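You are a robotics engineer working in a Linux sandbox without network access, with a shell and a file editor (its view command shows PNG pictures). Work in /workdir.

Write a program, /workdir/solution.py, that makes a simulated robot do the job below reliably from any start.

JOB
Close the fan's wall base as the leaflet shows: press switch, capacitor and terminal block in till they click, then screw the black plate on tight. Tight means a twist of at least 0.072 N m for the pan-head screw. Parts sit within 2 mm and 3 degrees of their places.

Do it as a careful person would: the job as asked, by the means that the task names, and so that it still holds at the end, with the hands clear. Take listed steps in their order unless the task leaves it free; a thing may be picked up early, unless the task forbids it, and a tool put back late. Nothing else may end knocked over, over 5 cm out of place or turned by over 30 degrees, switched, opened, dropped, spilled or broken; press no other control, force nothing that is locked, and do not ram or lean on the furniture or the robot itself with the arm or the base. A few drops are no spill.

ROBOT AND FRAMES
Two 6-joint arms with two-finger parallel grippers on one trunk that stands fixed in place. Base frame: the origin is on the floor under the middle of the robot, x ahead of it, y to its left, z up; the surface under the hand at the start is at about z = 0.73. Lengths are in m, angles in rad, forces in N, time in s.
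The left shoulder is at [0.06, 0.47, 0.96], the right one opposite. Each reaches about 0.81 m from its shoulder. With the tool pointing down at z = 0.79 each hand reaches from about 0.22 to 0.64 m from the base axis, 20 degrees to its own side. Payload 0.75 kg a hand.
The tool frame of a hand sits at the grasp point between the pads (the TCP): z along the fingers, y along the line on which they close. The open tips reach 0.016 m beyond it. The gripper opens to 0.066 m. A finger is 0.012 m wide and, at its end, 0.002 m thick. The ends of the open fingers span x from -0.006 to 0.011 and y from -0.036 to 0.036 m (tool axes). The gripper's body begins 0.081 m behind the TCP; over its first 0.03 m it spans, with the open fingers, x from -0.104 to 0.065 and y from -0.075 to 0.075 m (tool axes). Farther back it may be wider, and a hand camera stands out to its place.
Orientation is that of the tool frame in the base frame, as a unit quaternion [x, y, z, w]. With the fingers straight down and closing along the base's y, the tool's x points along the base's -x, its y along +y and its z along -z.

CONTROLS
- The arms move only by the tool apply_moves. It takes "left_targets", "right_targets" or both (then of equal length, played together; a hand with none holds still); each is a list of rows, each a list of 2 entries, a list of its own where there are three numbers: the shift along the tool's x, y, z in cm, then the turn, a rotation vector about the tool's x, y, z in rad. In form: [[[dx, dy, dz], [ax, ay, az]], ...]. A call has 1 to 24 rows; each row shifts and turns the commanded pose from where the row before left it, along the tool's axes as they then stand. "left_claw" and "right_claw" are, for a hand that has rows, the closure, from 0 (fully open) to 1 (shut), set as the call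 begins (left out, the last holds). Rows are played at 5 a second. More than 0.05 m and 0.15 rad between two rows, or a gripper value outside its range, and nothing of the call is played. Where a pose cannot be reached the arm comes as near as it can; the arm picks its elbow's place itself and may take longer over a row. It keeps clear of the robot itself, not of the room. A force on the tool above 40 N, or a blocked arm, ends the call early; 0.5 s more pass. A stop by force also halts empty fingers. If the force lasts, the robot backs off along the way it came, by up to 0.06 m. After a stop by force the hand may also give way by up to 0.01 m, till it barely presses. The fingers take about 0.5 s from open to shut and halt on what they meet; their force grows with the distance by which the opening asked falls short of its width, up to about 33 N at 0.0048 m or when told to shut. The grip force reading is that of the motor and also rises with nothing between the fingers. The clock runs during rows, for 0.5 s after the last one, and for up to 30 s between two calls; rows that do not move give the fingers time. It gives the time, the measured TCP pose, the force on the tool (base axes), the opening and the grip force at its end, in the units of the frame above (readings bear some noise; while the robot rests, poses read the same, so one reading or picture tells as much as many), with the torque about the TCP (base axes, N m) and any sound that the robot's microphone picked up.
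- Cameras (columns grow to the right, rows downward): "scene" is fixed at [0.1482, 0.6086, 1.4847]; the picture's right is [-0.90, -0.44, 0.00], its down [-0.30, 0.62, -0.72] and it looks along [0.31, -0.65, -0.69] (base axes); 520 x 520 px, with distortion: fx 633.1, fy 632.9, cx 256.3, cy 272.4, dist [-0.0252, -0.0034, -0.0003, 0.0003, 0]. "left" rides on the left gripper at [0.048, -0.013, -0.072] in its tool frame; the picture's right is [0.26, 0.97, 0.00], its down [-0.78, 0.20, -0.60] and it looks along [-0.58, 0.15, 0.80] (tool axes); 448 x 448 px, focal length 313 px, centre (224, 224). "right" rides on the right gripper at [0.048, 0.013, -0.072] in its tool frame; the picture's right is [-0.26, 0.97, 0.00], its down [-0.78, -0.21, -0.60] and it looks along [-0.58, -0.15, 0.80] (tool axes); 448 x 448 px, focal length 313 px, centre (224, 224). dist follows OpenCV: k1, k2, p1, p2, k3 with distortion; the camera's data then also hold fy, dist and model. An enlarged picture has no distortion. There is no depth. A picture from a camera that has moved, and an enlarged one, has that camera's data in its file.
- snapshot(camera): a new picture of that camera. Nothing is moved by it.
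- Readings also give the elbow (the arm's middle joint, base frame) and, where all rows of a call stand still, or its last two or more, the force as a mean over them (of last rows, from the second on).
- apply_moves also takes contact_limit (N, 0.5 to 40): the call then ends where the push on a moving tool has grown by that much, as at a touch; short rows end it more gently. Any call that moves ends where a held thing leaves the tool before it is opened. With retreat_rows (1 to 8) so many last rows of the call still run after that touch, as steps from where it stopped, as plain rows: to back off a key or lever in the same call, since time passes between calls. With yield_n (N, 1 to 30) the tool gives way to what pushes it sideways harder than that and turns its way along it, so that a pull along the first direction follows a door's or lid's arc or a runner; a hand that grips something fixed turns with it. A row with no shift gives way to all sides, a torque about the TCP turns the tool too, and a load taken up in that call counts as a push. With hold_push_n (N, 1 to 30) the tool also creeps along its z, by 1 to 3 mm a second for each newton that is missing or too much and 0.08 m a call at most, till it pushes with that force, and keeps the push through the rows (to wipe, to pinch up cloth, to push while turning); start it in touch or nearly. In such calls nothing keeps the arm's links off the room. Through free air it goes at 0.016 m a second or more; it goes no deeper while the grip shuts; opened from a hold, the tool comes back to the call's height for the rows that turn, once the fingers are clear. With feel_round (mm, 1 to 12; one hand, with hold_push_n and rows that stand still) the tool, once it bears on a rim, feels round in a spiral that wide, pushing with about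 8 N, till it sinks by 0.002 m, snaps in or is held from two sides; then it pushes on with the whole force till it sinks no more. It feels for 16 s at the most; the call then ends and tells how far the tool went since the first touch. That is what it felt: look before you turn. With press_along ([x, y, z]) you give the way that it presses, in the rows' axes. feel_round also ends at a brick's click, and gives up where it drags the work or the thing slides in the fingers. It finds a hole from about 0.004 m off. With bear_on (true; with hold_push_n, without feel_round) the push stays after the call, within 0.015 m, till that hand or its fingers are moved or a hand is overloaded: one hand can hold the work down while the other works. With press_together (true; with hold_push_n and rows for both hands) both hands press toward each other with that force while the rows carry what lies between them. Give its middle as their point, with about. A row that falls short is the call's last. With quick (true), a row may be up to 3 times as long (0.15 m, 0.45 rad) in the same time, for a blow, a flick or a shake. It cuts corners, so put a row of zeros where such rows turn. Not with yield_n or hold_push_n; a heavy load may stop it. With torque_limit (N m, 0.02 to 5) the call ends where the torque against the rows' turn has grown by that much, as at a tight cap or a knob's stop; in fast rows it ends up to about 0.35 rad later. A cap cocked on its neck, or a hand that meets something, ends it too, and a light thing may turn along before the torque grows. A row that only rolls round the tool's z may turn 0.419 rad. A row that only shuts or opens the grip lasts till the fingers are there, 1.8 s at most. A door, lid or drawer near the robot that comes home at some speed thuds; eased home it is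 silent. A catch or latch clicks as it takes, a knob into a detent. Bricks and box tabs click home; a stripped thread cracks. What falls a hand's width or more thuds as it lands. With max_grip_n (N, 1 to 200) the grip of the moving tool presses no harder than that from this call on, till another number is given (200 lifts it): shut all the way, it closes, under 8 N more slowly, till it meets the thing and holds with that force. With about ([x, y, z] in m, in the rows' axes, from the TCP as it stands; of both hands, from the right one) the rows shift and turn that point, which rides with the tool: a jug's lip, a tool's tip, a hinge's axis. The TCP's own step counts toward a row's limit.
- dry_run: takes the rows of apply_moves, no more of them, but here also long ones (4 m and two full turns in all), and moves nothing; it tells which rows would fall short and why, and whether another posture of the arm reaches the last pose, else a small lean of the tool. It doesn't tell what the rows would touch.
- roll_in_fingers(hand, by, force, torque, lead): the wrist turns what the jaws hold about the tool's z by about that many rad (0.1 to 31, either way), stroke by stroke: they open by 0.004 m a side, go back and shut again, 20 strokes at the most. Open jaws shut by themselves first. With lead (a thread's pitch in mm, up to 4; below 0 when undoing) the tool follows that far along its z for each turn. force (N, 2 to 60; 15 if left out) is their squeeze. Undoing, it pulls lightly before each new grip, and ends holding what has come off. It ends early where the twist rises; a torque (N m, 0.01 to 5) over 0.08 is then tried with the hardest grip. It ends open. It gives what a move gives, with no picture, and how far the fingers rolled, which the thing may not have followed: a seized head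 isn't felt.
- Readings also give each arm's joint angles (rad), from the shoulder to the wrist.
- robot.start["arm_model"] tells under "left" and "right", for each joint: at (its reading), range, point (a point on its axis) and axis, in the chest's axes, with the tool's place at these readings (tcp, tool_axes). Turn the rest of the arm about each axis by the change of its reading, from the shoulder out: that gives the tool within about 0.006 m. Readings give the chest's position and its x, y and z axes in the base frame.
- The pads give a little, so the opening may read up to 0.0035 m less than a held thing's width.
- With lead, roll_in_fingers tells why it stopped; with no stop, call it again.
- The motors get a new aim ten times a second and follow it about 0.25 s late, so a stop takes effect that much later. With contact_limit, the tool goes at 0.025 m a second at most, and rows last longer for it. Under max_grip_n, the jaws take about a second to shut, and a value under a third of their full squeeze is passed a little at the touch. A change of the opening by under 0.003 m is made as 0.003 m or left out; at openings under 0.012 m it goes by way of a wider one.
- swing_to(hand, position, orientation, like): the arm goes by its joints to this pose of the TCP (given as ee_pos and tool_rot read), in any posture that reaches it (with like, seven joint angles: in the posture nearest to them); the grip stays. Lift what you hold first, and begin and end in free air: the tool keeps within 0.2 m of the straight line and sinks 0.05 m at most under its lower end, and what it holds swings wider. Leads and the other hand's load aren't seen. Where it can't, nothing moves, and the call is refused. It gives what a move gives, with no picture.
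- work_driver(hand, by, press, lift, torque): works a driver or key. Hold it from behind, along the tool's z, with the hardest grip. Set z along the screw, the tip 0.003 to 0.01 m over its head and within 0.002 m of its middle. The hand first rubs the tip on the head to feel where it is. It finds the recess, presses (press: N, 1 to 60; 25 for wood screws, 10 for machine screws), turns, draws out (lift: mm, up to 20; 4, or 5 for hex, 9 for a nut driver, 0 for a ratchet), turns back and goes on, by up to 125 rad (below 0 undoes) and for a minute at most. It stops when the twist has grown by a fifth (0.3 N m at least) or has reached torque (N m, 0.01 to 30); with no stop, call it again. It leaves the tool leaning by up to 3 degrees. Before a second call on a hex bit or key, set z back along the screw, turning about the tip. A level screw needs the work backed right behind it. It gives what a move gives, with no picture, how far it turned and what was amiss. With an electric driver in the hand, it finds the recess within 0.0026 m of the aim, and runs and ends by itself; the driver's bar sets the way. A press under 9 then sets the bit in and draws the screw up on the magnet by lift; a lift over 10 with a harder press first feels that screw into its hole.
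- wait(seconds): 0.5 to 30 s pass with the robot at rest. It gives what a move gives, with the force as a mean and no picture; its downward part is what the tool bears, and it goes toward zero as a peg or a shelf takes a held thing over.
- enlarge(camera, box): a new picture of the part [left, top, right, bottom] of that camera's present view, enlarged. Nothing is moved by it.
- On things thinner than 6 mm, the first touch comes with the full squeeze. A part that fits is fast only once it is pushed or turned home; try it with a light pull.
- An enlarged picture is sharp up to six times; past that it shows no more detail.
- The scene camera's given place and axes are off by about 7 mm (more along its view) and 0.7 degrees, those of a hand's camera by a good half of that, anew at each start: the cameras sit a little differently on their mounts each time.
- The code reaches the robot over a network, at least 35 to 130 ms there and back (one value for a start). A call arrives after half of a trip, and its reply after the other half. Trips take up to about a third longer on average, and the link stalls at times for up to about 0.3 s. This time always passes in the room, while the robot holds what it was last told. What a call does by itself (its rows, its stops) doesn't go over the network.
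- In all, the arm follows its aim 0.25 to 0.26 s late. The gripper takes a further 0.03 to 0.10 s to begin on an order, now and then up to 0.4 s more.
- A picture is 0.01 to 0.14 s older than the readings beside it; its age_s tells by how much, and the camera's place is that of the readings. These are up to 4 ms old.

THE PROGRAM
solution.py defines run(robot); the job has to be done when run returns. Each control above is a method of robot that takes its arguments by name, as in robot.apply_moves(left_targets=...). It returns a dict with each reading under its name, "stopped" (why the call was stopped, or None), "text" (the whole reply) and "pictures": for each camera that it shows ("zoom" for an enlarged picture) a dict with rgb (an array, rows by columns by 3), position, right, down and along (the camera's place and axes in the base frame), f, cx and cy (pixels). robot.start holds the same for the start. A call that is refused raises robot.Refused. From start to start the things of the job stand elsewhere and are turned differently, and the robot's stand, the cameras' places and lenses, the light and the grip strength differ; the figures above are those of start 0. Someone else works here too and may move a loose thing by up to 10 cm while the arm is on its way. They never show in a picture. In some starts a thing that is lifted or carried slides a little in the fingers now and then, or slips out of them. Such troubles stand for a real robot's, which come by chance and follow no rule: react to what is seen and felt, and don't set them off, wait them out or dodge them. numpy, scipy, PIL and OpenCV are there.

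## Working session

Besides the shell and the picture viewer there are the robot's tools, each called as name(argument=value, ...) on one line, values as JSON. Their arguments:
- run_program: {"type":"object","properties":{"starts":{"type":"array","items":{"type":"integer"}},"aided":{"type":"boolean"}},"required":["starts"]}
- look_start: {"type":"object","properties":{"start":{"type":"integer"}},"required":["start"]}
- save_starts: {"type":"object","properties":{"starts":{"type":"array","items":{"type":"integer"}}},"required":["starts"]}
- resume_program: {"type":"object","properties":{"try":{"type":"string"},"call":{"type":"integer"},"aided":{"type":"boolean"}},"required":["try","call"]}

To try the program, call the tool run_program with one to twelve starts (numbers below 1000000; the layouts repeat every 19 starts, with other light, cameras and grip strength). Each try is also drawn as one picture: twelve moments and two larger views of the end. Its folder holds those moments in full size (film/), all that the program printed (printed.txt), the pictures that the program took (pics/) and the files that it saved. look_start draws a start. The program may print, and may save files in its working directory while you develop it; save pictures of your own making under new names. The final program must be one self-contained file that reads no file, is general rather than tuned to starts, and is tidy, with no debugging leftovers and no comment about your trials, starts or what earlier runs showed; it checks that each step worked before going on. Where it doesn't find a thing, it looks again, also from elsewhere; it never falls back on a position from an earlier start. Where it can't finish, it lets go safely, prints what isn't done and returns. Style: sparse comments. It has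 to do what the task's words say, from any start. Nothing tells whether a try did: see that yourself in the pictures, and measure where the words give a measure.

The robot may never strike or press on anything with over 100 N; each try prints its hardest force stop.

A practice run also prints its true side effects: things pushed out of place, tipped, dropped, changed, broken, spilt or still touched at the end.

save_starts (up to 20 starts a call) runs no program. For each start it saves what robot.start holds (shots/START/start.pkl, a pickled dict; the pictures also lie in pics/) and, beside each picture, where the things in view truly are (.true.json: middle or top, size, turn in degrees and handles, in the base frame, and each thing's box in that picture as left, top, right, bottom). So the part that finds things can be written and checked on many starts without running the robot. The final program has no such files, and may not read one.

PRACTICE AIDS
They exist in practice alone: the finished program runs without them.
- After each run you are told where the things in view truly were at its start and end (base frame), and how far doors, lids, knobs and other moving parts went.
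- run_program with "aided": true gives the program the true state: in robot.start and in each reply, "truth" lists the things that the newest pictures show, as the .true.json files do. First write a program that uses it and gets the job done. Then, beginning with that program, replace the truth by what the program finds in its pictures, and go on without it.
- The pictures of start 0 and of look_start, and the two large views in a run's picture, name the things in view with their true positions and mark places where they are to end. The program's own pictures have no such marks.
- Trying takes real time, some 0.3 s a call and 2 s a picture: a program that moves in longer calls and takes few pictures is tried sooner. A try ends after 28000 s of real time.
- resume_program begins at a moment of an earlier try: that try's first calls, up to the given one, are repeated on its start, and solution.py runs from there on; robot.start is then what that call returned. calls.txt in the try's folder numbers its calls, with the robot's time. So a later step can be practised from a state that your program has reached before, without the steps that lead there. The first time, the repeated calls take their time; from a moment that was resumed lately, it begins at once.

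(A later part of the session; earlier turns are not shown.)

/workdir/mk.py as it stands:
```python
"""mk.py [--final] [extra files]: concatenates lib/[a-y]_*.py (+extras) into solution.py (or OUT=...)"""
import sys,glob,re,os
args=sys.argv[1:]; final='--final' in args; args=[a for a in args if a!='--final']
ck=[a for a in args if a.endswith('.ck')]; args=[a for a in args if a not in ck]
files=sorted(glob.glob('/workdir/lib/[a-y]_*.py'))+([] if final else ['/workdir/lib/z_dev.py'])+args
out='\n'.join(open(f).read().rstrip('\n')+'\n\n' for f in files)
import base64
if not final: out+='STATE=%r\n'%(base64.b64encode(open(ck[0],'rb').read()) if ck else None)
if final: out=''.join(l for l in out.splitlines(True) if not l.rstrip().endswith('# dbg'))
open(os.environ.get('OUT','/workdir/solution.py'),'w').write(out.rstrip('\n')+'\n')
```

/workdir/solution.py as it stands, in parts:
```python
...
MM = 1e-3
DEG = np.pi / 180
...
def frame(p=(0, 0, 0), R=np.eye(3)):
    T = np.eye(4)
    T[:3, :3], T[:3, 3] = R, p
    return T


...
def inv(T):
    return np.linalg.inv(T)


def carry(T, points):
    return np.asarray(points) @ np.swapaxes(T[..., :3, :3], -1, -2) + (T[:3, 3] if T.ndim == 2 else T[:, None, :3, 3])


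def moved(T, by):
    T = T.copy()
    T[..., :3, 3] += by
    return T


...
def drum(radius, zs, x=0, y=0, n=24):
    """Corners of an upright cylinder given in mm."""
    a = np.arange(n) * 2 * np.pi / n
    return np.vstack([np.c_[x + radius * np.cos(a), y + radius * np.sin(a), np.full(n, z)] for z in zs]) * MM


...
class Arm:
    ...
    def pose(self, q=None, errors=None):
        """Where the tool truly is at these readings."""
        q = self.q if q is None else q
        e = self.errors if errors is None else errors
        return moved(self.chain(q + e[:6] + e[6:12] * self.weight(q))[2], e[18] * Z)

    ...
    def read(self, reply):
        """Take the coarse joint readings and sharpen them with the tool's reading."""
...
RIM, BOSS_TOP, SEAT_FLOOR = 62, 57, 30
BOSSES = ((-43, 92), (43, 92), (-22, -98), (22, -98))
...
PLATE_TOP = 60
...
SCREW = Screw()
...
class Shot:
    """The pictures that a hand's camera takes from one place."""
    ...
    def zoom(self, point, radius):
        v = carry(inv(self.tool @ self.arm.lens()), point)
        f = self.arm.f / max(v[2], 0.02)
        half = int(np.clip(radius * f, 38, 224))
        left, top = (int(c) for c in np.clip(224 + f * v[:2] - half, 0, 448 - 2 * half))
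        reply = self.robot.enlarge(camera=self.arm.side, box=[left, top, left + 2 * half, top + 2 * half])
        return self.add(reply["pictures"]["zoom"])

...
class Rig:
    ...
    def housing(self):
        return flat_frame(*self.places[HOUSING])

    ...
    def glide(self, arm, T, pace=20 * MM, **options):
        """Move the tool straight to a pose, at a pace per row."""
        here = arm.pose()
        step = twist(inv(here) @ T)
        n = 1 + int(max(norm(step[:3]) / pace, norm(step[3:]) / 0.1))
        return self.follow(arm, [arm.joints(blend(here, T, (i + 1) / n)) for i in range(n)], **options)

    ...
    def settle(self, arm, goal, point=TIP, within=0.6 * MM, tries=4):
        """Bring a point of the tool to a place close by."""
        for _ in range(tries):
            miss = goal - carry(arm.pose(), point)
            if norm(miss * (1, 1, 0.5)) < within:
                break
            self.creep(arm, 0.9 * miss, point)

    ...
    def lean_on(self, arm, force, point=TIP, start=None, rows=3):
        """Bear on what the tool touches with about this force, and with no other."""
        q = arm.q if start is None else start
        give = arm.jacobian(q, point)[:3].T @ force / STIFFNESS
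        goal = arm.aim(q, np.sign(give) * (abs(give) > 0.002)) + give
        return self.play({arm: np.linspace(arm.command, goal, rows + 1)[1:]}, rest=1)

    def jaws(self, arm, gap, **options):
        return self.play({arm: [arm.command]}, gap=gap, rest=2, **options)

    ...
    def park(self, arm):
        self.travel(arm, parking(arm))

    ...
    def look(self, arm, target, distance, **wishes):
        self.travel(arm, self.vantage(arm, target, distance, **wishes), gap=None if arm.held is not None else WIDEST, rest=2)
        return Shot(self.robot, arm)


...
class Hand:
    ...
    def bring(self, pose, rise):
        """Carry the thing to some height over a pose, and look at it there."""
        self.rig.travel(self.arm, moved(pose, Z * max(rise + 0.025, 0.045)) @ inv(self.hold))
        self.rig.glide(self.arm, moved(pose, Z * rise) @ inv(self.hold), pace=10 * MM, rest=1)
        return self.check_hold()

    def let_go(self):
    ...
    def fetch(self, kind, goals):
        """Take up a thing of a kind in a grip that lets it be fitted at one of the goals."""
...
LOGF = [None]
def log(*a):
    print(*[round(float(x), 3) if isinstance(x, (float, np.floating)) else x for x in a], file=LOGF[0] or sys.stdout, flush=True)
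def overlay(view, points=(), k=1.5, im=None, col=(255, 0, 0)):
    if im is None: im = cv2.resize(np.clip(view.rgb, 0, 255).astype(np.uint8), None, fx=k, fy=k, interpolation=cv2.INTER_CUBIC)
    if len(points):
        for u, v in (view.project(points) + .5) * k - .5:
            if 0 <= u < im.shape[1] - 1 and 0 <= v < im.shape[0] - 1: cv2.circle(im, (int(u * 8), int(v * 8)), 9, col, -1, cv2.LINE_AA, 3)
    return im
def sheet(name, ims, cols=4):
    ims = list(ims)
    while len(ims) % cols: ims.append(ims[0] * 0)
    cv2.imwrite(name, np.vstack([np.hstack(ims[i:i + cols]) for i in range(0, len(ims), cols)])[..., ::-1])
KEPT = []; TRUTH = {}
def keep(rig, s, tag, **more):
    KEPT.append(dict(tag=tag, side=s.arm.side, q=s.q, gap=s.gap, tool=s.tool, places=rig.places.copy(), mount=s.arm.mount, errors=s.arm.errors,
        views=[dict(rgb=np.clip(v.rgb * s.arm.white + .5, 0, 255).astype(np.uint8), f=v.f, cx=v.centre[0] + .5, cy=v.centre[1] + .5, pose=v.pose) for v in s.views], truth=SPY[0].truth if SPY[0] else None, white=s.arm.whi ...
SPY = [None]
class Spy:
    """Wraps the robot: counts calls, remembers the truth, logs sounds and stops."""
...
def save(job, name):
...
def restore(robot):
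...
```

```bash
cd /workdir && cat lib/h_hand.py lib/i_plate.py lib/j_job.py lib/z_dev.py ed.py
```

```text
# Picking up and putting down

OPENING = 9 * MM


class Hand:
    """Handles the small things with the left arm."""

    def __init__(self, bench):
        self.bench, self.rig, self.arm = bench, bench.rig, bench.rig.left
        self.thing = self.hold = None

    def ease(self, kind, pose, among=True):
        """How easy each grip is on a thing at a pose: 1 at best, below 0 where it cannot be had."""
        tools, ease = pose @ kind.grips, np.full(len(kind.grips), -1.0)
        k = np.nonzero(among & (tools[:, 2, 2] < -0.55))[0]
        slack = np.minimum(self.arm.slack(tools[k]), self.arm.slack(moved(tools[k], Z * 0.045))) - 0.03
        for width in np.unique(kind.widths[k[slack > 0]]):
            chosen = (slack > 0) & (kind.widths[k] == width)
            T = tools[k[chosen]]
            ends, rest = self.rig.world.rooms(T, width + OPENING)
            wider = self.rig.world.above(carry(T, finger_points(width + OPENING + 5 * MM)[0]), False).min(1)
            margins = slack[chosen] / 0.15, (ends + kind.give) / (2.5 * MM - 0.7 * kind.give), (rest - 3 * MM) / (8 * MM)
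            least = np.minimum(np.min(margins, 0), 1)
            ease[k[chosen]] = least * np.where(least > 0, (1 - 0.3 * (wider < -kind.give)) * (0.85 - 0.15 * T[:, 2, 2]), 1)
        return ease * (1 - 0.1 * norm(carry(kind.grips, TIP[None] - BITE * Z)[:, 0]) / (6 * MM) * (kind is not SCREW))

    def clearings(self):
        """Some free, level places where a thing can be put down and taken anew."""
        world = self.rig.world
        spots = np.array([(x, y, 0) for x in np.arange(0.3, 0.62, 0.02) for y in np.arange(0.12, 0.44, 0.02)])
        rings = spots[:, None] + np.vstack([drum(r, (0,), n=20) for r in (0, 8, 17, 27)])
        levels = world.level(rings, world.wide)
        spots[:, 2] = levels[:, 0]
        board = carry(inv(self.rig.board), spots) / MM
        safe = np.where(spots[:, 2] > TABLE + MM, board[:, 1] < 370, spots[:, 1] < self.bench.home[1, 3] + 0.5)
        spots = spots[(np.ptp(world.level(rings), axis=1) < MM) & (levels.max(1) < spots[:, 2] + MM) & (spots[:, 2] < TABLE + 0.012) & safe]
        crowd = np.maximum(0, world.level(spots[:, None] + np.vstack([drum(r, (0,)) for r in (45, 70, 110)]), world.wide) - spots[:, 2:])
        chosen = []
        for spot in spots[np.argsort(crowd.mean(1) + 0.03 * norm(spots - (0.45, 0.25, TABLE)))]:
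            if len(chosen) < 3 and all(norm(spot - other) > 0.07 for other in chosen):
                chosen.append(spot)
        return chosen

    def plan(self, thing, goals, content):
        """The thing's pose, a grip on it, and where to put it on the way to a goal; None for the goal itself."""
        kind = thing.kind
        poses = [thing.pose @ spin for spin in (kind.spins if kind is SCREW and abs(thing.pose[2, 2]) > 0.9 else kind.spins[:1])]
        eases = np.array([self.ease(kind, pose) for pose in poses])
        here, spin = eases.max(0), eases.argmax(0)
        last = np.max([self.ease(kind, goal, kind.fitting) for goal in goals], 0)
        options = [(np.minimum(here, last), None)]
        if options[0][0].max() < content:
            stages = []
            for spot, (release, rest), yaw in itertools.product(self.clearings(), kind.rests, np.arange(0, 360, 20) * DEG):
                put, lying = (moved(turn(Z * yaw) @ T, spot - Z * carry(T, kind.corners)[:, 2].min()) for T in (release, rest))
                stages += [(put @ s, lying @ s) for s in (kind.spins if kind is not SCREW else kind.spins[:1])]
            takes = [self.ease(kind, lying, last > 0) for _, lying in stages]
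            onward = np.array([np.minimum(take, last).max() for take in takes])
            for (put, _), value in zip(stages, onward):
                if value > 0:
                    options.append((0.5 * np.minimum(np.minimum(here, self.ease(kind, put, here > 0)), value), put))
            if max(value.max() for value, _ in options) <= 0:
                options += [(0.2 * np.minimum(here, self.ease(kind, put, here > 0)), put) for put, _ in stages]
        values, put = max(options, key=lambda option: option[0].max())
        k = values.argmax()
        log("plan", kind.name, "direct %.2f chosen %.2f here %.2f last %.2f" % (options[0][0].max(), values[k], here.max(), last.max()),  # dbg
            "lean %.0f" % (np.arccos(-(poses[spin[k]] @ kind.grips[k])[2, 2]) / DEG), None if put is None else twist(put))  # dbg
        if values[k] <= 0:
            raise Trouble(f"the {kind.name} cannot be gripped where it lies")
        return poses[spin[k]], k, put

    def pick(self, thing, pose, k):
        rig, arm, kind = self.rig, self.arm, thing.kind
        grip, width = kind.grips[k], kind.widths[k]
        rig.travel(arm, moved(pose @ grip, Z * 0.045), gap=width + OPENING)
        rig.glide(arm, moved(pose @ grip, Z * (kind.reach + 0.006)), pace=10 * MM, rest=1)
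        shot = Shot(self.bench.robot, arm)
        spread = spread_along(pose, np.eye(4), (2 * MM, 2 * MM, 0.8 * MM, 0.01, 0.01, 0.03))
        seen, _, share = kind.refine([shot.zoom(pose[:3, 3], 1.5 * kind.size)], pose, spread, 4 * MM)
        keep(rig, shot, "pregrasp", kind=kind.name, pose=seen)  # dbg
        log("pregrasp", (seen - pose)[:3, 3] * 1000, "share %.2f" % share)  # dbg
        if share < 0.35:
            raise Trouble(f"the {kind.name} is not where it was")
        tool = moved(pose @ grip, (seen - pose)[:3, 3] * (1, 1, 0))
        tool = moved(tool, Z * np.clip(0.3 * MM - rig.world.rooms(tool[None], width + OPENING)[0][0], 0, kind.give + MM))
        rig.lower(arm, carry(tool, TIP))
        rig.jaws(arm, 0.0)
        log("grip %.1f of %.1f" % (arm.gap / MM, width / MM), (carry(arm.pose(), TIP) - carry(tool, TIP)) * 1000)  # dbg
        if not width - 4 * MM < arm.gap < width + 3 * MM:
            raise Trouble(f"the fingers did not close on the {kind.name}")
        self.thing, self.hold = thing, inv(arm.pose()) @ moved(pose, (seen - pose)[:3, 3])
        self.hold[1, 3] = inv(grip)[1, 3]
        self.bench.loose.remove(thing)
        rig.glide(arm, moved(arm.pose(), Z * 0.045), pace=10 * MM, rest=1)
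        self.check_hold()

    def check_hold(self):
        """Measure how the thing sits in the fingers."""
        arm, kind = self.arm, self.thing.kind
        shot = Shot(self.bench.robot, arm)
        pose = shot.tool @ self.hold
        view = shot.zoom(pose[:3, 3], 1.3 * kind.size)
        spread = spread_along(pose, shot.tool, (2 * MM, 0.4 * MM, 2 * MM, 0.03, 0.1, 0.04))
        seen, _, share = kind.refine([view], pose, spread, 4 * MM)
        keep(self.rig, shot, "hold", kind=kind.name, pose=seen)  # dbg
        log("hold", twist(inv(shot.tool) @ seen @ inv(self.hold))[3:] / DEG, ((inv(shot.tool) @ seen) - self.hold)[:3, 3] * 1000, "share %.2f gap %.1f" % (share, arm.gap / MM))  # dbg
        if share < 0.35 or arm.gap < 3 * MM:
            raise Trouble(f"the {kind.name} has slipped")
        self.hold = inv(shot.tool) @ seen
        arm.held = carry(self.hold, kind.corners)
        return shot

    def bring(self, pose, rise):
        """Carry the thing to some height over a pose, and look at it there."""
        self.rig.travel(self.arm, moved(pose, Z * max(rise + 0.025, 0.045)) @ inv(self.hold))
        self.rig.glide(self.arm, moved(pose, Z * rise) @ inv(self.hold), pace=10 * MM, rest=1)
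        return self.check_hold()

    def let_go(self):
        rig, arm = self.rig, self.arm
        pose = arm.pose() @ self.hold
        rig.jaws(arm, arm.gap + OPENING)
        thing, self.thing, arm.held = self.thing, None, None
        thing.pose = pose
        rig.glide(arm, moved(arm.pose(), Z * 0.045), pace=8 * MM)
        return thing

    def put_down(self, pose):
        self.bring(pose, 0.012)
        self.rig.glide(self.arm, moved(pose, Z * 0.008) @ inv(self.hold))
        self.rig.lower(self.arm, pose[:3, 3], self.hold[:3, 3], 1.5 * MM)
        self.bench.loose.insert(0, self.let_go())

    def fetch(self, kind, goals):
        """Take up a thing of a kind in a grip that lets it be fitted at one of the goals."""
        for content in (0.5, 0.15, 0.02, 0.02, 0.02):
            thing = self.bench.find(kind)
            pose, k, put = self.plan(thing, goals(), content)
            self.pick(thing, pose, k)
            if put is None:
                return max(goals(), key=lambda goal: self.ease(kind, goal, np.arange(len(kind.grips)) == k)[k])
            self.put_down(put)
        raise Trouble(f"the {kind.name} cannot be turned upright")
# The plate, which the right arm handles. Its frame is the housing's once it is in place.

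PLATE_MIDDLE = Z * PLATE_TOP * MM


def plate_edges(view, T):
    return [("dark", silhouette(view, T, LID, 5 * MM * view.scale(carry(T, PLATE_MIDDLE)))[0]), LID_EDGES[1]]


def fit_plate(views, T, sigmas, widest):
    """Fit the plate, whose spread is given about its middle."""
    lever = np.eye(6)
    lever[:3, 3:] = np.cross(PLATE_MIDDLE, np.eye(3)).T
    return fit(plate_edges, views, T, lever @ np.diag(sigmas) ** 2 @ lever.T, np.geomspace(widest, 0.7 * MM, 8))


class Plate:
    def __init__(self, bench):
        self.bench, self.rig, self.arm = bench, bench.rig, bench.rig.right
        self.pose = None

    def spot(self, near, distance):
        """Look for the plate about a place."""
        shot = self.rig.look(self.arm, near, distance)
        view = shot.whole()
        level = TABLE + (BOARD_TOP - BOSS_TOP) * MM
        poses = [flat_frame(*near[:2], yaw, level) for yaw in np.arange(0, 360, 5) * DEG]
        guess, score = match_level(view, LID[:1], "dark", poses, PLATE_TOP * MM, 0.12, 3 * MM)
        pose, _, share = fit_plate([view], guess, (0.005, 0.005, 0.003, 0.03, 0.03, 0.05), 8 * MM)
        keep(self.rig, shot, "plate", pose=pose)  # dbg
        log("plate spot", twist(pose), "score %.2f share %.2f" % (score, share))  # dbg
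        return pose if share > 0.55 else None

    def locate(self):
        rig = self.rig
        places = [carry(rig.board, (x, y, 0.012)) for x, y in ((-0.03, -0.28), (-0.1, -0.22), (0.06, -0.3), (-0.08, -0.38))]
        if self.pose is not None:
            places.insert(0, carry(self.pose, PLATE_MIDDLE))
        for place in places:
            pose, views = self.spot(place, 0.3), []
            if pose is not None:
                for side in ((-0.5, -0.5, 1), (0.3, 0.6, 1)):
                    shot = rig.look(self.arm, carry(pose, PLATE_MIDDLE), 0.24, side=side)
                    views.append(shot.whole())
                pose, _, share = fit_plate(views, pose, (0.004, 0.004, 0.004, 0.05, 0.05, 0.02), 4 * MM)
                log("plate", twist(pose) * 1000, "share %.2f" % share)  # dbg
                if share > 0.55:
                    self.pose = pose
                    return
        raise Trouble("the plate is nowhere to be seen")

    def grip_for(self, poses):
        """The grip on the hanger that suits these poses of the plate best."""
        grips = np.array([frame(np.array([0, 10, 65]) * MM, leaning(np.pi / 2, lean, roll)) @ frame(-TIP)
                          for lean in LEANS[2:-2] for roll in (0, np.pi)])
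        slack = np.min([self.arm.slack(moved(pose @ grips, Z * rise)) for pose in poses for rise in (0, 0.07)], 0)
        room = np.min([self.rig.world.room(pose @ grips, 0.045) for pose in poses], 0)
        ease = np.where((slack > 0.03) & (room > 0), np.minimum(slack, 0.2) + 0.2 * grips[:, 2, 2] ** 2, -1)
        return grips[ease.argmax()] if ease.max() > 0 else None

    def check_hold(self, hold):
        shot = Shot(self.bench.robot, self.arm)
        pose, _, share = fit_plate([shot.whole()], shot.tool @ hold, (MM, 2 * MM, MM, 0.05, 0.015, 0.02), 5 * MM)
        keep(self.rig, shot, "platehold", pose=pose)  # dbg
        log("plate hold", twist(inv(shot.tool @ hold) @ pose) * 1000, "share %.2f gap %.1f" % (share, self.arm.gap / MM))  # dbg
        if share < 0.5 or not 0.025 < self.arm.gap < 0.034:
            raise Trouble("the plate has slipped")
        self.arm.held = carry(inv(shot.tool) @ pose, LID[0][::4, :3])
        return inv(shot.tool) @ pose

    def pick(self, grip):
        rig, arm = self.rig, self.arm
        rig.travel(arm, moved(self.pose @ grip, Z * 0.05), gap=0.045)
        rig.glide(arm, moved(self.pose @ grip, Z * 0.018), pace=10 * MM, rest=1)
        pose, _, share = fit_plate([Shot(self.bench.robot, arm).whole()], self.pose, (2 * MM, 2 * MM, MM, 0.01, 0.01, 0.015), 4 * MM)
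        log("plate pregrasp", twist(inv(self.pose) @ pose) * 1000, share)  # dbg
        if share < 0.5:
            raise Trouble("the plate is not where it was")
        rig.lower(arm, carry(pose @ grip, TIP), within=1.2 * MM)
        rig.jaws(arm, 0.0)
        hold = inv(arm.pose()) @ pose
        rig.glide(arm, moved(arm.pose(), Z * 0.07), pace=10 * MM, rest=1)
        return self.check_hold(hold)

    def lay_on(self):
        rig, arm = self.rig, self.arm
        self.locate()
        grip = self.grip_for([self.pose, rig.housing])
        if grip is None:
            raise Trouble("the plate cannot be gripped where it lies")
        hold = self.pick(grip)
        rig.travel(arm, moved(rig.housing, Z * 0.04) @ inv(hold))
        hold = self.check_hold(hold)
        middle = carry(hold, PLATE_MIDDLE)
        for _ in range(4):
            rig.glide(arm, moved(rig.housing, Z * 0.02) @ inv(hold))
            rig.glide(arm, moved(rig.housing, Z * 0.012) @ inv(hold), pace=4 * MM, rest=1)
            off = twist(inv(rig.housing) @ arm.pose() @ hold)
            log("plate hover", off * 1000)  # dbg
            if abs(off[5]) < 0.007 and norm(off[3:5]) < 0.015:
                break
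        rig.lower(arm, carry(rig.housing, PLATE_MIDDLE + Z * 4 * MM), middle, 0.6 * MM)
        log("plate low", twist(inv(rig.housing) @ arm.pose() @ hold) * 1000)  # dbg
        seated = arm.joints(rig.housing @ inv(hold))
        for force in (2, 5, 8, 1):
            rig.lean_on(arm, -Z * force, middle, seated, 2)
            log("plate lean", force, twist(inv(rig.housing) @ arm.pose() @ hold) * 1000)  # dbg
        rig.jaws(arm, 0.045)
        arm.held, self.pose = None, rig.housing
        rig.glide(arm, moved(arm.pose(), Z * 0.05), pace=10 * MM)
        self.bench.closed = True
        self.bench.chart()
# The job

WORKPLACE = np.array([0.40, 0.04])
LEANS = np.arange(-45, 46, 5) * DEG


class Job:
    def __init__(self, robot):
        self.robot, self.bench = robot, Bench(robot)
        self.rig, self.hand, self.plate = self.bench.rig, Hand(self.bench), Plate(self.bench)

    def get_ready(self):
        rig = self.rig
        for arm in rig.arms:
            rig.find_lens(arm, [(self.robot.start["pictures"][arm.side], arm.gap)])
            rig.swing(arm, arm.joints(parking(arm)))
        self.bench.chart()
        for arm in (rig.right, rig.left):
            s = arm.sign
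            for distance, side, roll in ((0.36, Z, None), (0.27, Z, s * 1.57), (0.24, (-0.5, 0, 1), 0),
                                         (0.24, (0, -0.5 * s, 1), -s * 1.57), (0.22, (-0.5, -0.5 * s, 1), 3.14), (0.2, Z, None)):
                self.bench.view_housing(arm, distance, side=side, roll=roll)
            rig.park(arm)
        self.bench.home = rig.board

    def drag(self, point, across, gap, stops):
        """Slide the board by a grip on the housing, so that the housing passes through the stops."""
        rig, arm = self.rig, self.rig.right
        places = [rig.housing] + stops
        grips = np.array([frame(point, leaning(across + np.pi / 2, lean, roll)) @ frame(-TIP)
                          for lean in LEANS for roll in (0, np.pi)])
        joints = np.array([arm.solve(place @ grips) for place in places])
        slack = np.min([arm.slack(moved(place @ grips, Z * rise)) for place in places for rise in (0, 0.05)], 0)
        ease = np.minimum(slack, 0.2) + 0.2 * grips[:, 2, 2] ** 2
        ease[(rig.world.room(places[0] @ grips, gap) < 2 * MM) | ~(abs(np.diff(joints, axis=0)).max((0, 2)) < 1.5)] = -1
        if ease.max() < 0:
            raise Trouble("the housing cannot be gripped")
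        grip = grips[ease.argmax()]
        log("drag", ease.max(), np.arccos(-grip[2, 2]) / DEG)  # dbg
        rig.travel(arm, moved(places[0] @ grip, Z * 0.05), gap=gap)
        rig.glide(arm, places[0] @ grip, pace=8 * MM)
        rig.jaws(arm, 0.0)
        log("gap", arm.gap)  # dbg
        for place in stops:
            rig.glide(arm, moved(place @ grip, -Z * MM), pace=10 * MM, free=False)
        rig.jaws(arm, gap)
        place = arm.pose() @ inv(grip)
        rig.places += np.r_[place[:2, 3], yaw_of(place)] - rig.places[HOUSING]
        rig.unsettle(5 * MM, 0.08, MM)
        rig.glide(arm, moved(arm.pose(), Z * 0.05))
        self.bench.chart()

    def bring_near(self):
        y = self.rig.housing[1, 3]
        stops = [flat_frame(WORKPLACE[0] - 0.035, y), flat_frame(WORKPLACE[0], y), flat_frame(*WORKPLACE)]
        self.drag(np.array([-54.8, -15, 34]) * MM, 9.5 * DEG, 0.022, stops)
        for arm in (self.rig.right, self.rig.left):
            for side in (Z, (-0.5, -0.5 * arm.sign, 1)):
                self.bench.view_housing(arm, 0.25, side=side)
            if arm is self.rig.right:
                self.rig.park(arm)

    def set_in(self, kind):
        """Put a part into its seat."""
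        rig, hand, arm = self.rig, self.hand, self.rig.left
        goal = inv(rig.housing) @ hand.fetch(kind, lambda: [moved(rig.housing @ kind.seat @ spin, Z * 3 * MM) for spin in kind.spins])
        rise = 5 * MM - kind.corners[:, 2].min() - kind.half[2] + 8 * MM
        shot = hand.bring(rig.housing @ goal, rise)
        goal = rig.housing @ goal
        rig.glide(arm, moved(goal, Z * (rise - 3 * MM)) @ inv(hand.hold))
        foot = carry(hand.hold, -Z * kind.half[2])
        for height in np.arange(rise - 4 * MM, 3 * MM, -5 * MM):
            rig.settle(arm, carry(goal, Z * (height - kind.half[2])), foot, 0.8 * MM, 3)
            log("down", carry(inv(rig.housing), carry(arm.pose(), foot)) * 1000)  # dbg
        for force in (3, 6, 9):
            rig.lean_on(arm, -Z * force, foot)
            log("lean", force, carry(inv(rig.housing), carry(arm.pose(), foot)) * 1000)  # dbg
        rig.lean_on(arm, -Z * 0.5, foot)
        hand.let_go()
        self.bench.fitted.append(Thing(kind, kind.seat))
        self.bench.chart()

    def press_home(self, kind):
        rig, arm = self.rig, self.rig.left
        top = carry(rig.housing @ kind.seat, Z * kind.corners[:, 2].max())
        tools = np.array([frame(top, leaning(toward, lean, roll)) @ frame(-TIP) for toward in np.arange(0, 360, 15) * DEG
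                          for lean in np.arange(0, 36, 5) * DEG for roll in (0, np.pi)])
        slack = np.minimum(arm.slack(tools), arm.slack(moved(tools, Z * 0.03)))
        tool = tools[np.argmax(np.minimum(slack, 0.3) - 0.5 * np.arccos(-tools[:, 2, 2]))]
        rig.travel(arm, moved(tool, Z * 0.03), gap=0.0)
        rig.glide(arm, moved(tool, Z * 0.012), pace=8 * MM)
        rig.lower(arm, top + Z * 5 * MM)
        q = arm.joints(moved(arm.pose(), -Z * 4 * MM))
        for force in range(3, 50, 3):
            reply = rig.lean_on(arm, -Z * force, start=q, rows=1)
            log("press", force, (carry(arm.pose(), TIP) - top) * 1000, reply["left_contact_force"])  # dbg
            if "snap" in reply["text"]:
                break
        rig.lean_on(arm, -Z * 0.5)
        rig.glide(arm, moved(arm.pose(), Z * 0.04))
import os, pickle, sys, time
np.set_printoptions(suppress=True, linewidth=200, precision=2)
LOGF = [None]
def log(*a):
    print(*[round(float(x), 3) if isinstance(x, (float, np.floating)) else x for x in a], file=LOGF[0] or sys.stdout, flush=True)
def overlay(view, points=(), k=1.5, im=None, col=(255, 0, 0)):
    if im is None: im = cv2.resize(np.clip(view.rgb, 0, 255).astype(np.uint8), None, fx=k, fy=k, interpolation=cv2.INTER_CUBIC)
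    if len(points):
        for u, v in (view.project(points) + .5) * k - .5:
            if 0 <= u < im.shape[1] - 1 and 0 <= v < im.shape[0] - 1: cv2.circle(im, (int(u * 8), int(v * 8)), 9, col, -1, cv2.LINE_AA, 3)
    return im
def sheet(name, ims, cols=4):
    ims = list(ims)
    while len(ims) % cols: ims.append(ims[0] * 0)
    cv2.imwrite(name, np.vstack([np.hstack(ims[i:i + cols]) for i in range(0, len(ims), cols)])[..., ::-1])
KEPT = []; TRUTH = {}
def keep(rig, s, tag, **more):
    KEPT.append(dict(tag=tag, side=s.arm.side, q=s.q, gap=s.gap, tool=s.tool, places=rig.places.copy(), mount=s.arm.mount, errors=s.arm.errors,
        views=[dict(rgb=np.clip(v.rgb * s.arm.white + .5, 0, 255).astype(np.uint8), f=v.f, cx=v.centre[0] + .5, cy=v.centre[1] + .5, pose=v.pose) for v in s.views], truth=SPY[0].truth if SPY[0] else None, white=s.arm.white, **more))
SPY = [None]
class Spy:
    """Wraps the robot: counts calls, remembers the truth, logs sounds and stops."""
    def __init__(self, robot):
        self.robot, self.start, self.Refused, self.n, self.truth, self.time = robot, robot.start, robot.Refused, 0, robot.start.get('truth'), 0; SPY[0] = self
    def __getattr__(self, name):
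        def call(**k):
            self.n += 1; r = getattr(self.robot, name)(**k)
            if r.get('truth'): self.truth = r['truth']
            self.time = r.get('time', self.time); self.last = r
            extra = [l for l in r['text'].splitlines() if l.strip() and not l.startswith(('left_', 'right_', 'time', 'chest', 'truth', 'left joints', 'right joints')) and name not in ('snapshot', 'enlarge')]
            if extra and VERBOSE[0]: log('  [%d %s t=%.0f]' % (self.n, name, self.time), ' / '.join(extra)[:400])
            return r
        return call
VERBOSE = [True]
def save(job, name):
    import io
    class P(pickle.Pickler):
        def persistent_id(self, o):
            if isinstance(o, Spy): return 'robot'
            if isinstance(o, World): return 'world'
            if isinstance(o, Kind): return o.name
            if isinstance(o, View): return 'view'
            if isinstance(o, type) and o.__name__ in globals() and o is globals()[o.__name__] and o.__module__ not in ('numpy', 'builtins'): return 'class ' + o.__name__
    f = io.BytesIO(); P(f).dump(job); open(name + '.ck', 'wb').write(f.getvalue()); log('checkpoint', name, 'call', SPY[0].n, 'time', SPY[0].time)
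def restore(robot):
    import io, base64
    class U(pickle.Unpickler):
        def persistent_load(self, k):
            if k.startswith('class '): return globals()[k[6:]]
            return {'robot': robot, 'world': None, 'view': None, **{o.name: o for o in globals().values() if isinstance(o, Kind)}}[k]
    job = U(io.BytesIO(base64.b64decode(STATE))).load()
    for shot, *_ in job.rig.sightings: shot.views = []
    job.bench.chart(); return job
def sub(p,*pairs):
    p='/workdir/lib/'+p if '/' not in p else p; s=open(p).read()
    for a,b in zip(pairs[::2],pairs[1::2]):
        assert s.count(a)==1,(p,a,s.count(a)); s=s.replace(a,b)
    open(p,'w').write(s)
def redef(p,name,text):
    """replace a def/class (by its header start) with text"""
    p='/workdir/lib/'+p; L=open(p).read().split('\n'); i=[k for k,l in enumerate(L) if l.lstrip().startswith(name)]; assert len(i)==1,(name,i); i=i[0]
    ind=len(L[i])-len(L[i].lstrip()); j=i+1
    while j<len(L) and (not L[j].strip() or len(L[j])-len(L[j].lstrip())>ind): j+=1
    while not L[j-1].strip(): j-=1
    if not text.strip():
        while j<len(L) and not L[j].strip(): j+=1
        L[i:j]=[]
    else: L[i:j]=text.strip('\n').split('\n')
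    open(p,'w').write('\n'.join(L).rstrip('\n')+'\n')
```

```bash
cd /workdir && cat runs/022_start12/out.txt | cut -c1-200 | head -230; ls runs/022_start12 | head -30
```

```text
lens left [ 0.17 -2.27  0.95  4.4  -1.97  0.66] 0.992
lens right [ 3.73  3.07 -1.22 -3.83  2.02 -3.92] 0.903
register right 0 unsure 148.1 share 0.94 odd 1.8
white [0.99 0.99 1.02] [162.72 163.82 167.56]
register right 0 unsure 5.3 share 0.97 odd 1.8
register right 0 unsure 4.6 share 0.99 odd 0.7
register right 0 unsure 1.3 share 0.96 odd 1.2
register right 0 unsure 1.0 share 1.00 odd 1.2
register right 0 unsure 0.9 share 0.98 odd 1.7
register left 0 unsure 42.7 share 0.98 odd 1.8
white [1.1  1.01 0.89] [118.92 108.96  95.8 ]
register left 0 unsure 1.5 share 0.97 odd 0.9
register left 0 unsure 3.0 share 0.99 odd 2.0
register left 0 unsure 1.3 share 0.98 odd 2.7
register left 0 unsure 1.0 share 0.95 odd 1.9
register left 0 unsure 0.9 share 0.98 odd 1.4
drag 0.387 15.0
gap 0.002
register right 0 unsure 10.9 share 0.98 odd 4.7
register right 0 unsure 1.2 share 0.99 odd 1.7
register left 0 unsure 1.4 share 0.97 odd 1.5
register left 0 unsure 1.1 share 0.97 odd 0.9
dragged [[ 0.41  0.02 -0.06]
 [ 0.41  0.02 -0.06]] 74 148.7
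register left 1 unsure 2.7 share 0.96 odd 2.9
blobs grey [0.38 0.35 0.15 0.13 0.13 0.12 0.11]
notice switch [448.1  233.15 751.85] share 0.87 score 0.38 body 1.23
blobs yellow [0.33]
notice capacitor [517.18 287.81 750.29] share 0.92 score 0.59 body 1.82
blobs blue [0.2]
blobs light [0.35 0.32 0.31 0.29 0.28 0.2  0.2  0.2 ]
notice screw [341.33 172.39 743.35] share 0.91 score 0.46 body 1.94
notice screw [506.01 373.94 743.35] share 0.68 score 0.31 body 1.26
notice screw [394.98 185.13 743.35] share 0.75 score 0.40 body 2.05
notice screw [478.2  425.6  743.35] share 0.00 score 0.27 body 0.00
notice screw [476.11 244.05 743.35] share 0.33 score 0.32 body 0.14
notice screw [470.92 249.24 743.35] share 0.31 score 0.32 body 0.13
notice screw [513.37 189.37 743.35] share 0.32 score 0.20 body 0.27
notice screw [491.92 152.02 743.35] share 0.00 score 0.27 body 0.00
register left 1 unsure 1.3 share 0.99 odd 2.3
blobs blue [0.51 0.47 0.36 0.12 0.1 ]
notice terminal block [423.39 407.83 751.09] share 0.91 score 0.52 body 1.43
blobs light [0.4  0.3  0.26 0.25 0.25 0.24 0.23 0.22]
register left 1 unsure 1.2 share 0.77 odd 1.2
blobs light [0.47 0.38 0.38 0.37 0.36 0.32 0.28 0.28]
notice screw [433.98 208.19 753.35] share 0.57 score 0.36 body 0.00
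register left 1 unsure 1.2 share 0.89 odd 1.4
blobs light [0.44 0.38 0.38 0.38 0.36 0.35 0.33 0.33]
register left 1 unsure 1.3 share 0.00 odd 0.0
blobs light [0.55 0.55 0.38 0.37 0.37 0.35 0.33 0.33]
register left 1 unsure 1.3 share 1.00 odd 0.8
blobs light [0.53 0.52 0.44 0.37 0.35 0.33 0.32 0.32]
register left 1 unsure 1.0 share 0.89 odd 1.3
blobs light [0.43 0.38 0.29 0.29 0.28 0.21 0.2  0.2 ]
notice screw [437.59 290.47 753.35] share 0.55 score 0.36 body 0.63
register left 1 unsure 1.0 share 0.97 odd 0.8
blobs light [0.81 0.51 0.5  0.45 0.4  0.34 0.32 0.29]
register left 1 unsure 0.9 share 0.93 odd 0.6
blobs light [0.62 0.54 0.26 0.25 0.25 0.24 0.24 0.23]
notice screw [524.14  74.03 734.35] share 0.84 score 0.38 body 1.95
checkpoint surveyed call 106 time 187.2
locate switch [452.13 225.81 758.86] [-0.59  0.37  0.72] share 0.74 score 0.31 sure 0.37
grounded 39.898 -1.934
plan switch direct 0.92 chosen 0.92 here 1.00 last 1.00 lean 15 None
pregrasp [ 0.13 -0.19 -1.08] share 0.72
grip 32.9 of 33.6 [-0.4   0.4  -0.74]
hold [ 0.17 -1.63  0.27] [ 0.26 -0.2   0.87] share 0.97 gap 32.9
hold [0.09 0.44 0.13] [ 0.01 -0.06  0.01] share 0.94 gap 32.9
down [-0.03 60.87 58.82]
down [-0.06 60.75 54.53]
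down [ 0.5  60.53 50.56]
down [ 0.23 60.65 44.6 ]
down [ 0.6  59.47 39.07]
lean 3 [ 0.43 60.37 35.8 ]
lean 6 [-0.48 61.45 30.97]
lean 9 [ 0.15 61.02 30.36]
press 3 [ 0.36 -0.99  1.87] [-0.8, 3.3, 8.4]
press 6 [ 0.57 -1.23  1.76] [0.8, 0.2, 12.8]
press 9 [ 0.58 -1.24  1.61] [-2.8, 1.4, 13.5]
press 12 [ 0.57 -1.24  1.52] [-1.7, 1.8, 15.8]
press 15 [ 0.58 -1.53  1.32] [-3.7, 2.4, 16.9]
  [158 apply_moves t=275] heard: snap
press 18 [ 0.55 -0.62  0.52] [1.6, -1.2, 20.2]
done switch 160 277.4
locate capacitor [521.34 294.51 745.41] [ 0.93 -0.36  0.04] share 0.74 score 0.54 sure 0.63
grounded 6.392 -2.811
plan capacitor direct -0.90 chosen 0.47 here 1.00 last 1.00 lean 46 [ 0.5   0.28  0.76  1.29 -1.08 -1.08]
pregrasp [-0.39  0.22 -1.11] share 0.63
grip 22.9 of 23.8 [1.14 1.62 0.65]
hold [ 0.09 -3.33 -1.29] [-3.42 -0.02  1.28] share 0.73 gap 22.9
hold [ 0.03 -0.79 -0.11] [0.   0.02 0.04] share 0.96 gap 22.9
locate capacitor [501.16 280.44 755.17] [-0.98 -0.2  -0.03] share 0.76 score 0.56 sure 0.07
locate capacitor [501.06 280.6  755.3 ] [-0.98 -0.21 -0.03] share 0.66 score 0.56 sure 0.07
locate capacitor [500.89 281.16 755.56] [-0.96 -0.28 -0.02] share 0.66 score 0.55 sure 0.10
grounded 1.41 -1.338
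plan capacitor direct 0.95 chosen 0.95 here 1.00 last 1.00 lean 50 None
pregrasp [ 1.57 -0.47 -1.17] share 0.97
grip 12.9 of 13.8 [ 0.7  -0.04 -0.35]
hold [-0.47 -2.04 -0.56] [-0.59  0.02  0.07] share 0.89 gap 12.9
hold [-1.03  4.4  -1.18] [0.22 0.22 0.11] share 0.88 gap 12.9
down [-3.56  6.69 40.81]
down [ 0.72  5.91 37.34]
lean 3 [ 0.22  6.21 35.36]
lean 6 [ 0.15  5.96 33.29]
lean 9 [ 0.42  6.03 31.77]
press 3 [ 2.47 -0.32  4.53] [0.4, 0.9, 8.4]
press 6 [ 2.5  -0.01  4.09] [-6.3, 8.8, 11.1]
press 9 [3.92 1.09 1.8 ] [-4.8, 6.3, 10.4]
  [245 apply_moves t=433] heard: snap
press 12 [3.72 0.57 1.27] [5.9, -6.6, 12.3]
done capacitor 247 435.6
locate terminal block [430.   405.21 746.19] [ 0.09 -0.99  0.05] share 0.87 score 0.49 sure 0.93
grounded 3.054 -0.814
plan terminal block direct -0.90 chosen 0.44 here 1.00 last 1.00 lean 45 [ 0.5   0.28  0.76  1.29 -1.08 -1.08]
pregrasp [-0.84  0.48 -0.79] share 0.80
grip 20.7 of 22.0 [ 0.81 -0.08  0.43]
hold [-1.52  6.75 -2.12] [-0.98  0.42  2.98] share 0.75 gap 20.7
hold [-0.27 -5.91  0.4 ] [ 0.24 -0.36 -2.23] share 0.86 gap 20.7
locate terminal block [500.86 280.77 758.34] [-0.99 -0.12 -0.01] share 0.88 score 0.58 sure 0.32
grounded 1.153 -0.661
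plan terminal block direct 0.88 chosen 0.88 here 1.00 last 1.00 lean 45 None
pregrasp [ 0.26  0.11 -0.78] share 0.96
grip 15.2 of 16.0 [ 0.37 -0.9  -0.72]
hold [-1.28  0.19 -1.02] [0.34 0.33 0.2 ] share 0.96 gap 15.2
hold [ 0.64  5.07 -0.31] [ 0.5  -0.15  1.66] share 0.90 gap 15.2
down [  1.08 -49.41  42.95]
down [  0.47 -49.01  37.02]
lean 3 [ -1.18 -47.59  32.88]
lean 6 [ -2.06 -47.32  30.86]
lean 9 [ -1.97 -47.33  29.87]
press 3 [-0.32  0.36  1.05] [-4.2, 4.3, 5.5]
press 6 [-0.35  0.48  0.96] [-2.5, 3.4, 6.4]
press 9 [-0.36  0.48  0.88] [-6.2, 7.1, 9.2]
press 12 [-0.22  0.43  0.82] [-1.7, 0.9, 10.8]
press 15 [-0.32  0.44  0.74] [-4.5, 5.0, 13.9]
press 18 [-0.34  0.36  0.65] [-2.5, 1.6, 15.0]
press 21 [-0.33  0.25  0.51] [-2.5, 2.4, 16.8]
  [335 apply_moves t=598] heard: snap
press 24 [ 0.07 -0.15 -0.42] [1.6, -2.4, 19.0]
done terminal block 337 600.4
checkpoint parts call 341 time 610.6
register right 0 unsure 0.9 share 0.97 odd 3.4
plate spot [ 0.4  -0.29  0.68  0.    0.01 -0.06] score 0.71 share 1.00
plate [ 396.92 -289.13  682.54    2.59    4.12  -58.37] share 1.00
plate pregrasp [-0.11  0.45 -0.35 -0.73  2.85 -0.71] 1.0
plate hold [-0.87 -0.21  0.48 -3.93  1.73  4.69] share 1.00 gap 27.4
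plate hold [-0.01  0.02  0.01  0.33  0.04  0.22] share 1.00 gap 27.4
plate hover [-0.65  1.48 11.39  2.72  1.75  2.21]
plate low [-1.17  0.64  4.37  8.86  5.53  5.97]
plate lean 2 [-0.59 -0.61  0.93 -0.78  2.    1.09]
plate lean 5 [-0.54 -0.46  0.85 -1.23  2.49  3.33]
plate lean 8 [-0.65 -0.71  0.91 -4.54  4.69  4.16]
plate lean 1 [ 0.17  0.08  2.43 -3.86  2.38  5.29]
register right 0 unsure 0.9 share 0.87 odd 2.5
register right 0 unsure 0.9 share 0.75 odd 2.5
checkpoint plate call 389 time 685.9
end 389 685.9
calls.txt
film
film.png
log.pkl
out.txt
parts.ck
pics
plate.ck
printed.txt
solution.py
surveyed.ck
```

View /workdir/runs/022_start12/film.png

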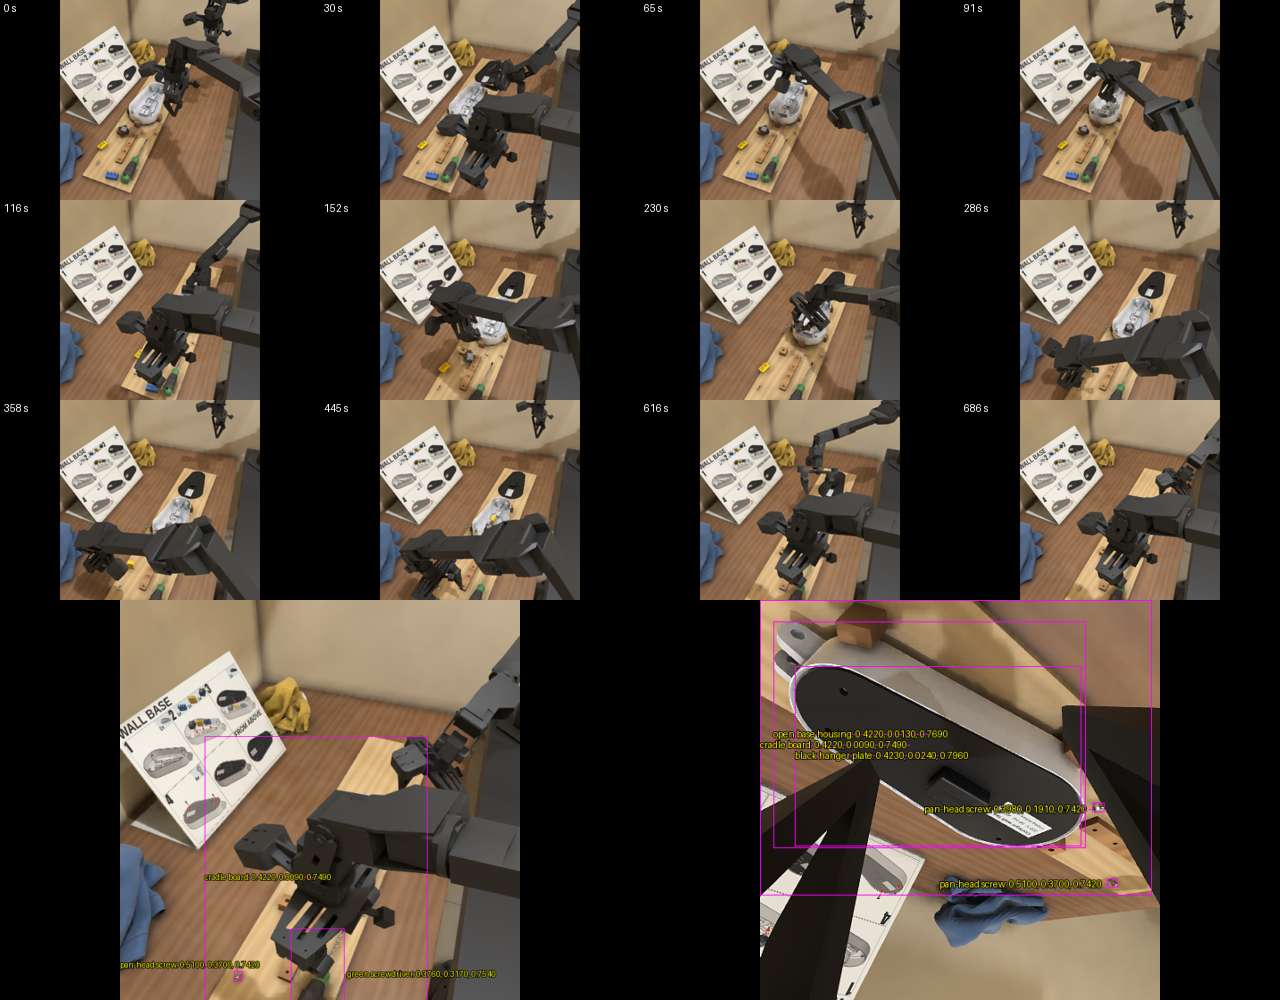

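```bash
cd /workdir && cat > tmp/x5.py <<'EOF'
IMS=[]
def peek(rig,P,tag,r=0.02,move=None):
    if move is not None: rig.look(rig.right,P,0.13,side=move)
    s=Shot(rig.robot,rig.right); v=s.zoom(P,r); keep(rig,s,tag)
    im=overlay(v,k=1); cv2.putText(im,tag,(5,20),0,.7,(255,0,0),2); IMS.append(im)
def truth(rig):
    for t in SPY[0].truth or []:
        if 'screw' in str(t.get('name')) and 'driver' not in str(t.get('name')): log('   truth',t)
def run(robot):
    LOGF[0]=open('out.txt','w'); robot=Spy(robot); job=restore(robot); rig=job.rig; hand=job.hand; arm=rig.left
    try:
        rig.park(rig.right)
        boss=np.array([*BOSSES[0],BOSS_TOP+8.2])*MM
        goal=hand.fetch(SCREW,lambda:[rig.housing@frame(boss)@s for s in SCREW.spins])
        shot=hand.bring(goal,0.012); IMS.append(overlay(shot.views[0],carry(shot.tool@hand.hold,SCREW.corners),k=1))
        log('lean',np.arccos(-arm.pose()[2,2])/DEG,'axis',(arm.pose()@hand.hold)[:3,2])
        rig.glide(arm,moved(goal,Z*0.008)@inv(hand.hold))
        tip=carry(hand.hold,-Z*8.2*MM); hole=carry(rig.housing,np.array([*BOSSES[0],PLATE_TOP])*MM)
        save(job,'hover')
        peek(rig,hole+Z*.006,'hover',move=(-0.6,-1,0.55))
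        for h in (3,1.5):
            rig.settle(arm,hole+Z*h*MM,tip,0.4*MM,5)
            log('h',h,(carry(arm.pose(),tip)-hole)*1000)
        peek(rig,hole+Z*.006,'low')
        s=Shot(robot,arm); v=s.zoom(hole,.018); keep(rig,s,'own'); IMS.append(overlay(v,np.vstack([carry(s.tool@hand.hold,SCREW.corners),hole+drum(3,(0,))]),k=1))
        save(job,'low')
        for force in (2,4,6):
            rig.lean_on(arm,-Z*force,tip); log('lean',force,(carry(arm.pose(),tip)-hole)*1000)
            peek(rig,hole+Z*.006,'lean%d'%force)
        truth(rig)
        rig.lean_on(arm,-Z*1,tip)
        save(job,'in')
        rig.jaws(arm,arm.gap+0.005); peek(rig,hole+Z*.006,'open')
        hand.let_go(); peek(rig,hole+Z*.006,'gone'); truth(rig)
        save(job,'released')
    except Exception:
        import traceback; log(traceback.format_exc())
    finally:
        if IMS: sheet('sheet.png',IMS,3)
        pickle.dump(KEPT,open('log.pkl','wb')); log('end',robot.n,robot.time)
EOF
python mk.py tmp/x5.py runs/022_start12/plate.ck && python -c "import ast;ast.parse(open('solution.py').read())"; tail -3 runs/022_start12/calls.txt
```

```text
387 685.9 s apply_moves
388 685.9 s snapshot
389 686.0 s enlarge
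```

resume_program(try="022_start12", call=389, aided=true)

```text
start 12: the program ran to its end; ended at 790 s after 60 calls; force stops 0; side effects: wb screw0 is still touched; picture: runs/023_start12/film.png
truly, at the start (base frame, m): black hanger plate middle [0.563, -0.353, 0.748], turned -90.0 degrees; rotary switch block middle [0.599, 0.154, 0.761], turned 50.0 degrees; plug-in capacitor middle [0.651, 0.237, 0.746], turned 73.0 degrees; terminal block middle [0.553, 0.341, 0.747], turned 9.0 degrees; pan-head screw middle [0.478, 0.106, 0.742], turned -168.0 degrees; pan-head screw middle [0.661, 0.09, 0.738], turned 21.0 degrees; pan-head screw middle [0.63, 0.307, 0.742], turned -28.0 degrees; pan-head screw middle [0.53, 0.123, 0.742], turned -171.0 degrees; green screwdriver middle [0.501, 0.247, 0.754], turned -90.0 degrees; open base housing middle [0.563, -0.054, 0.769], turned -90.0 degrees; cradle board middle [0.563, -0.058, 0.749], turned -90.0 degrees
truly, at the end (base frame, m): black hanger plate middle [0.423, 0.024, 0.796], turned -93.0 degrees; rotary switch block middle [0.426, 0.084, 0.763], turned -93.0 degrees; plug-in capacitor middle [0.424, 0.03, 0.773], turned 87.0 degrees; terminal block middle [0.42, -0.024, 0.771], turned 86.0 degrees; pan-head screw middle [0.384, 0.117, 0.805], turned 160.0 degrees; pan-head screw middle [0.529, 0.076, 0.733], turned -47.0 degrees; pan-head screw middle [0.51, 0.37, 0.742], turned -10.0 degrees; pan-head screw middle [0.398, 0.191, 0.742], turned -174.0 degrees; open base housing middle [0.422, 0.013, 0.769], turned -93.0 degrees; cradle board middle [0.422, 0.009, 0.749], turned -93.0 degrees; green screwdriver middle [0.376, 0.317, 0.754], turned -93.0 degrees
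```

```bash
cd /workdir && cat runs/023_start12/out.txt | cut -c1-260
```

```text
locate screw [339.37 175.01 741.9 ] [ 0.7  -0.68  0.21] share 0.67 score 0.38 sure inf
grounded 0.397 -0.89
plan screw direct -1.00 chosen 0.48 here 1.00 last 1.00 lean 13 [0.5  0.28 0.74 1.36 0.   0.  ]
pregrasp [-0.49 -0.72  0.64] share 0.97
grip 7.8 of 9.0 [-1.21 -2.18  0.14]
hold [0.07 5.77 1.74] [-0.58  0.53  0.54] share 0.73 gap 7.8
hold [0.08 0.74 1.32] [ 0.47 -0.09  0.43] share 0.58 gap 7.8
locate screw [496.27 280.94 741.9 ] [-0.25 -0.95  0.19] share 0.77 score 0.40 sure inf
grounded 0.914 -0.899
plan screw direct 0.96 chosen 0.96 here 1.00 last 1.00 lean 38 None
pregrasp [-0.59 -1.78  0.21] share 0.82
grip 7.8 of 9.0 [-0.92  1.21  0.21]
hold [ 0.09 -0.67  0.09] [-0.5  -0.26  0.45] share 0.80 gap 7.8
hold [-0.05  2.39  0.  ] [-1.15  0.01  2.04] share 0.80 gap 7.8
lean 40.813 axis [0.01 0.05 1.  ]
checkpoint hover call 60 time 789.6
Traceback (most recent call last):
  File "solution.py", line 1723, in run
    peek(rig,hole+Z*.006,'hover',move=(-0.6,-1,0.55))
    ~~~~^^^^^^^^^^^^^^^^^^^^^^^^^^^^^^^^^^^^^^^^^^^^^
  File "solution.py", line 1706, in peek
    if move is not None: rig.look(rig.right,P,0.13,side=move)
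                         ~~~~~~~~^^^^^^^^^^^^^^^^^^^^^^^^^^^^
  File "solution.py", line 1140, in look
    self.travel(arm, self.vantage(arm, target, distance, **wishes), gap=None if arm.held is not None else WIDEST, rest=2)
                     ~~~~~~~~~~~~^^^^^^^^^^^^^^^^^^^^^^^^^^^^^^^^^
  File "solution.py", line 1137, in vantage
    raise Trouble(f"the {arm.side} camera cannot be brought to look")
<run_path>.Trouble: the right camera cannot be brought to look

end 60 789.6
```

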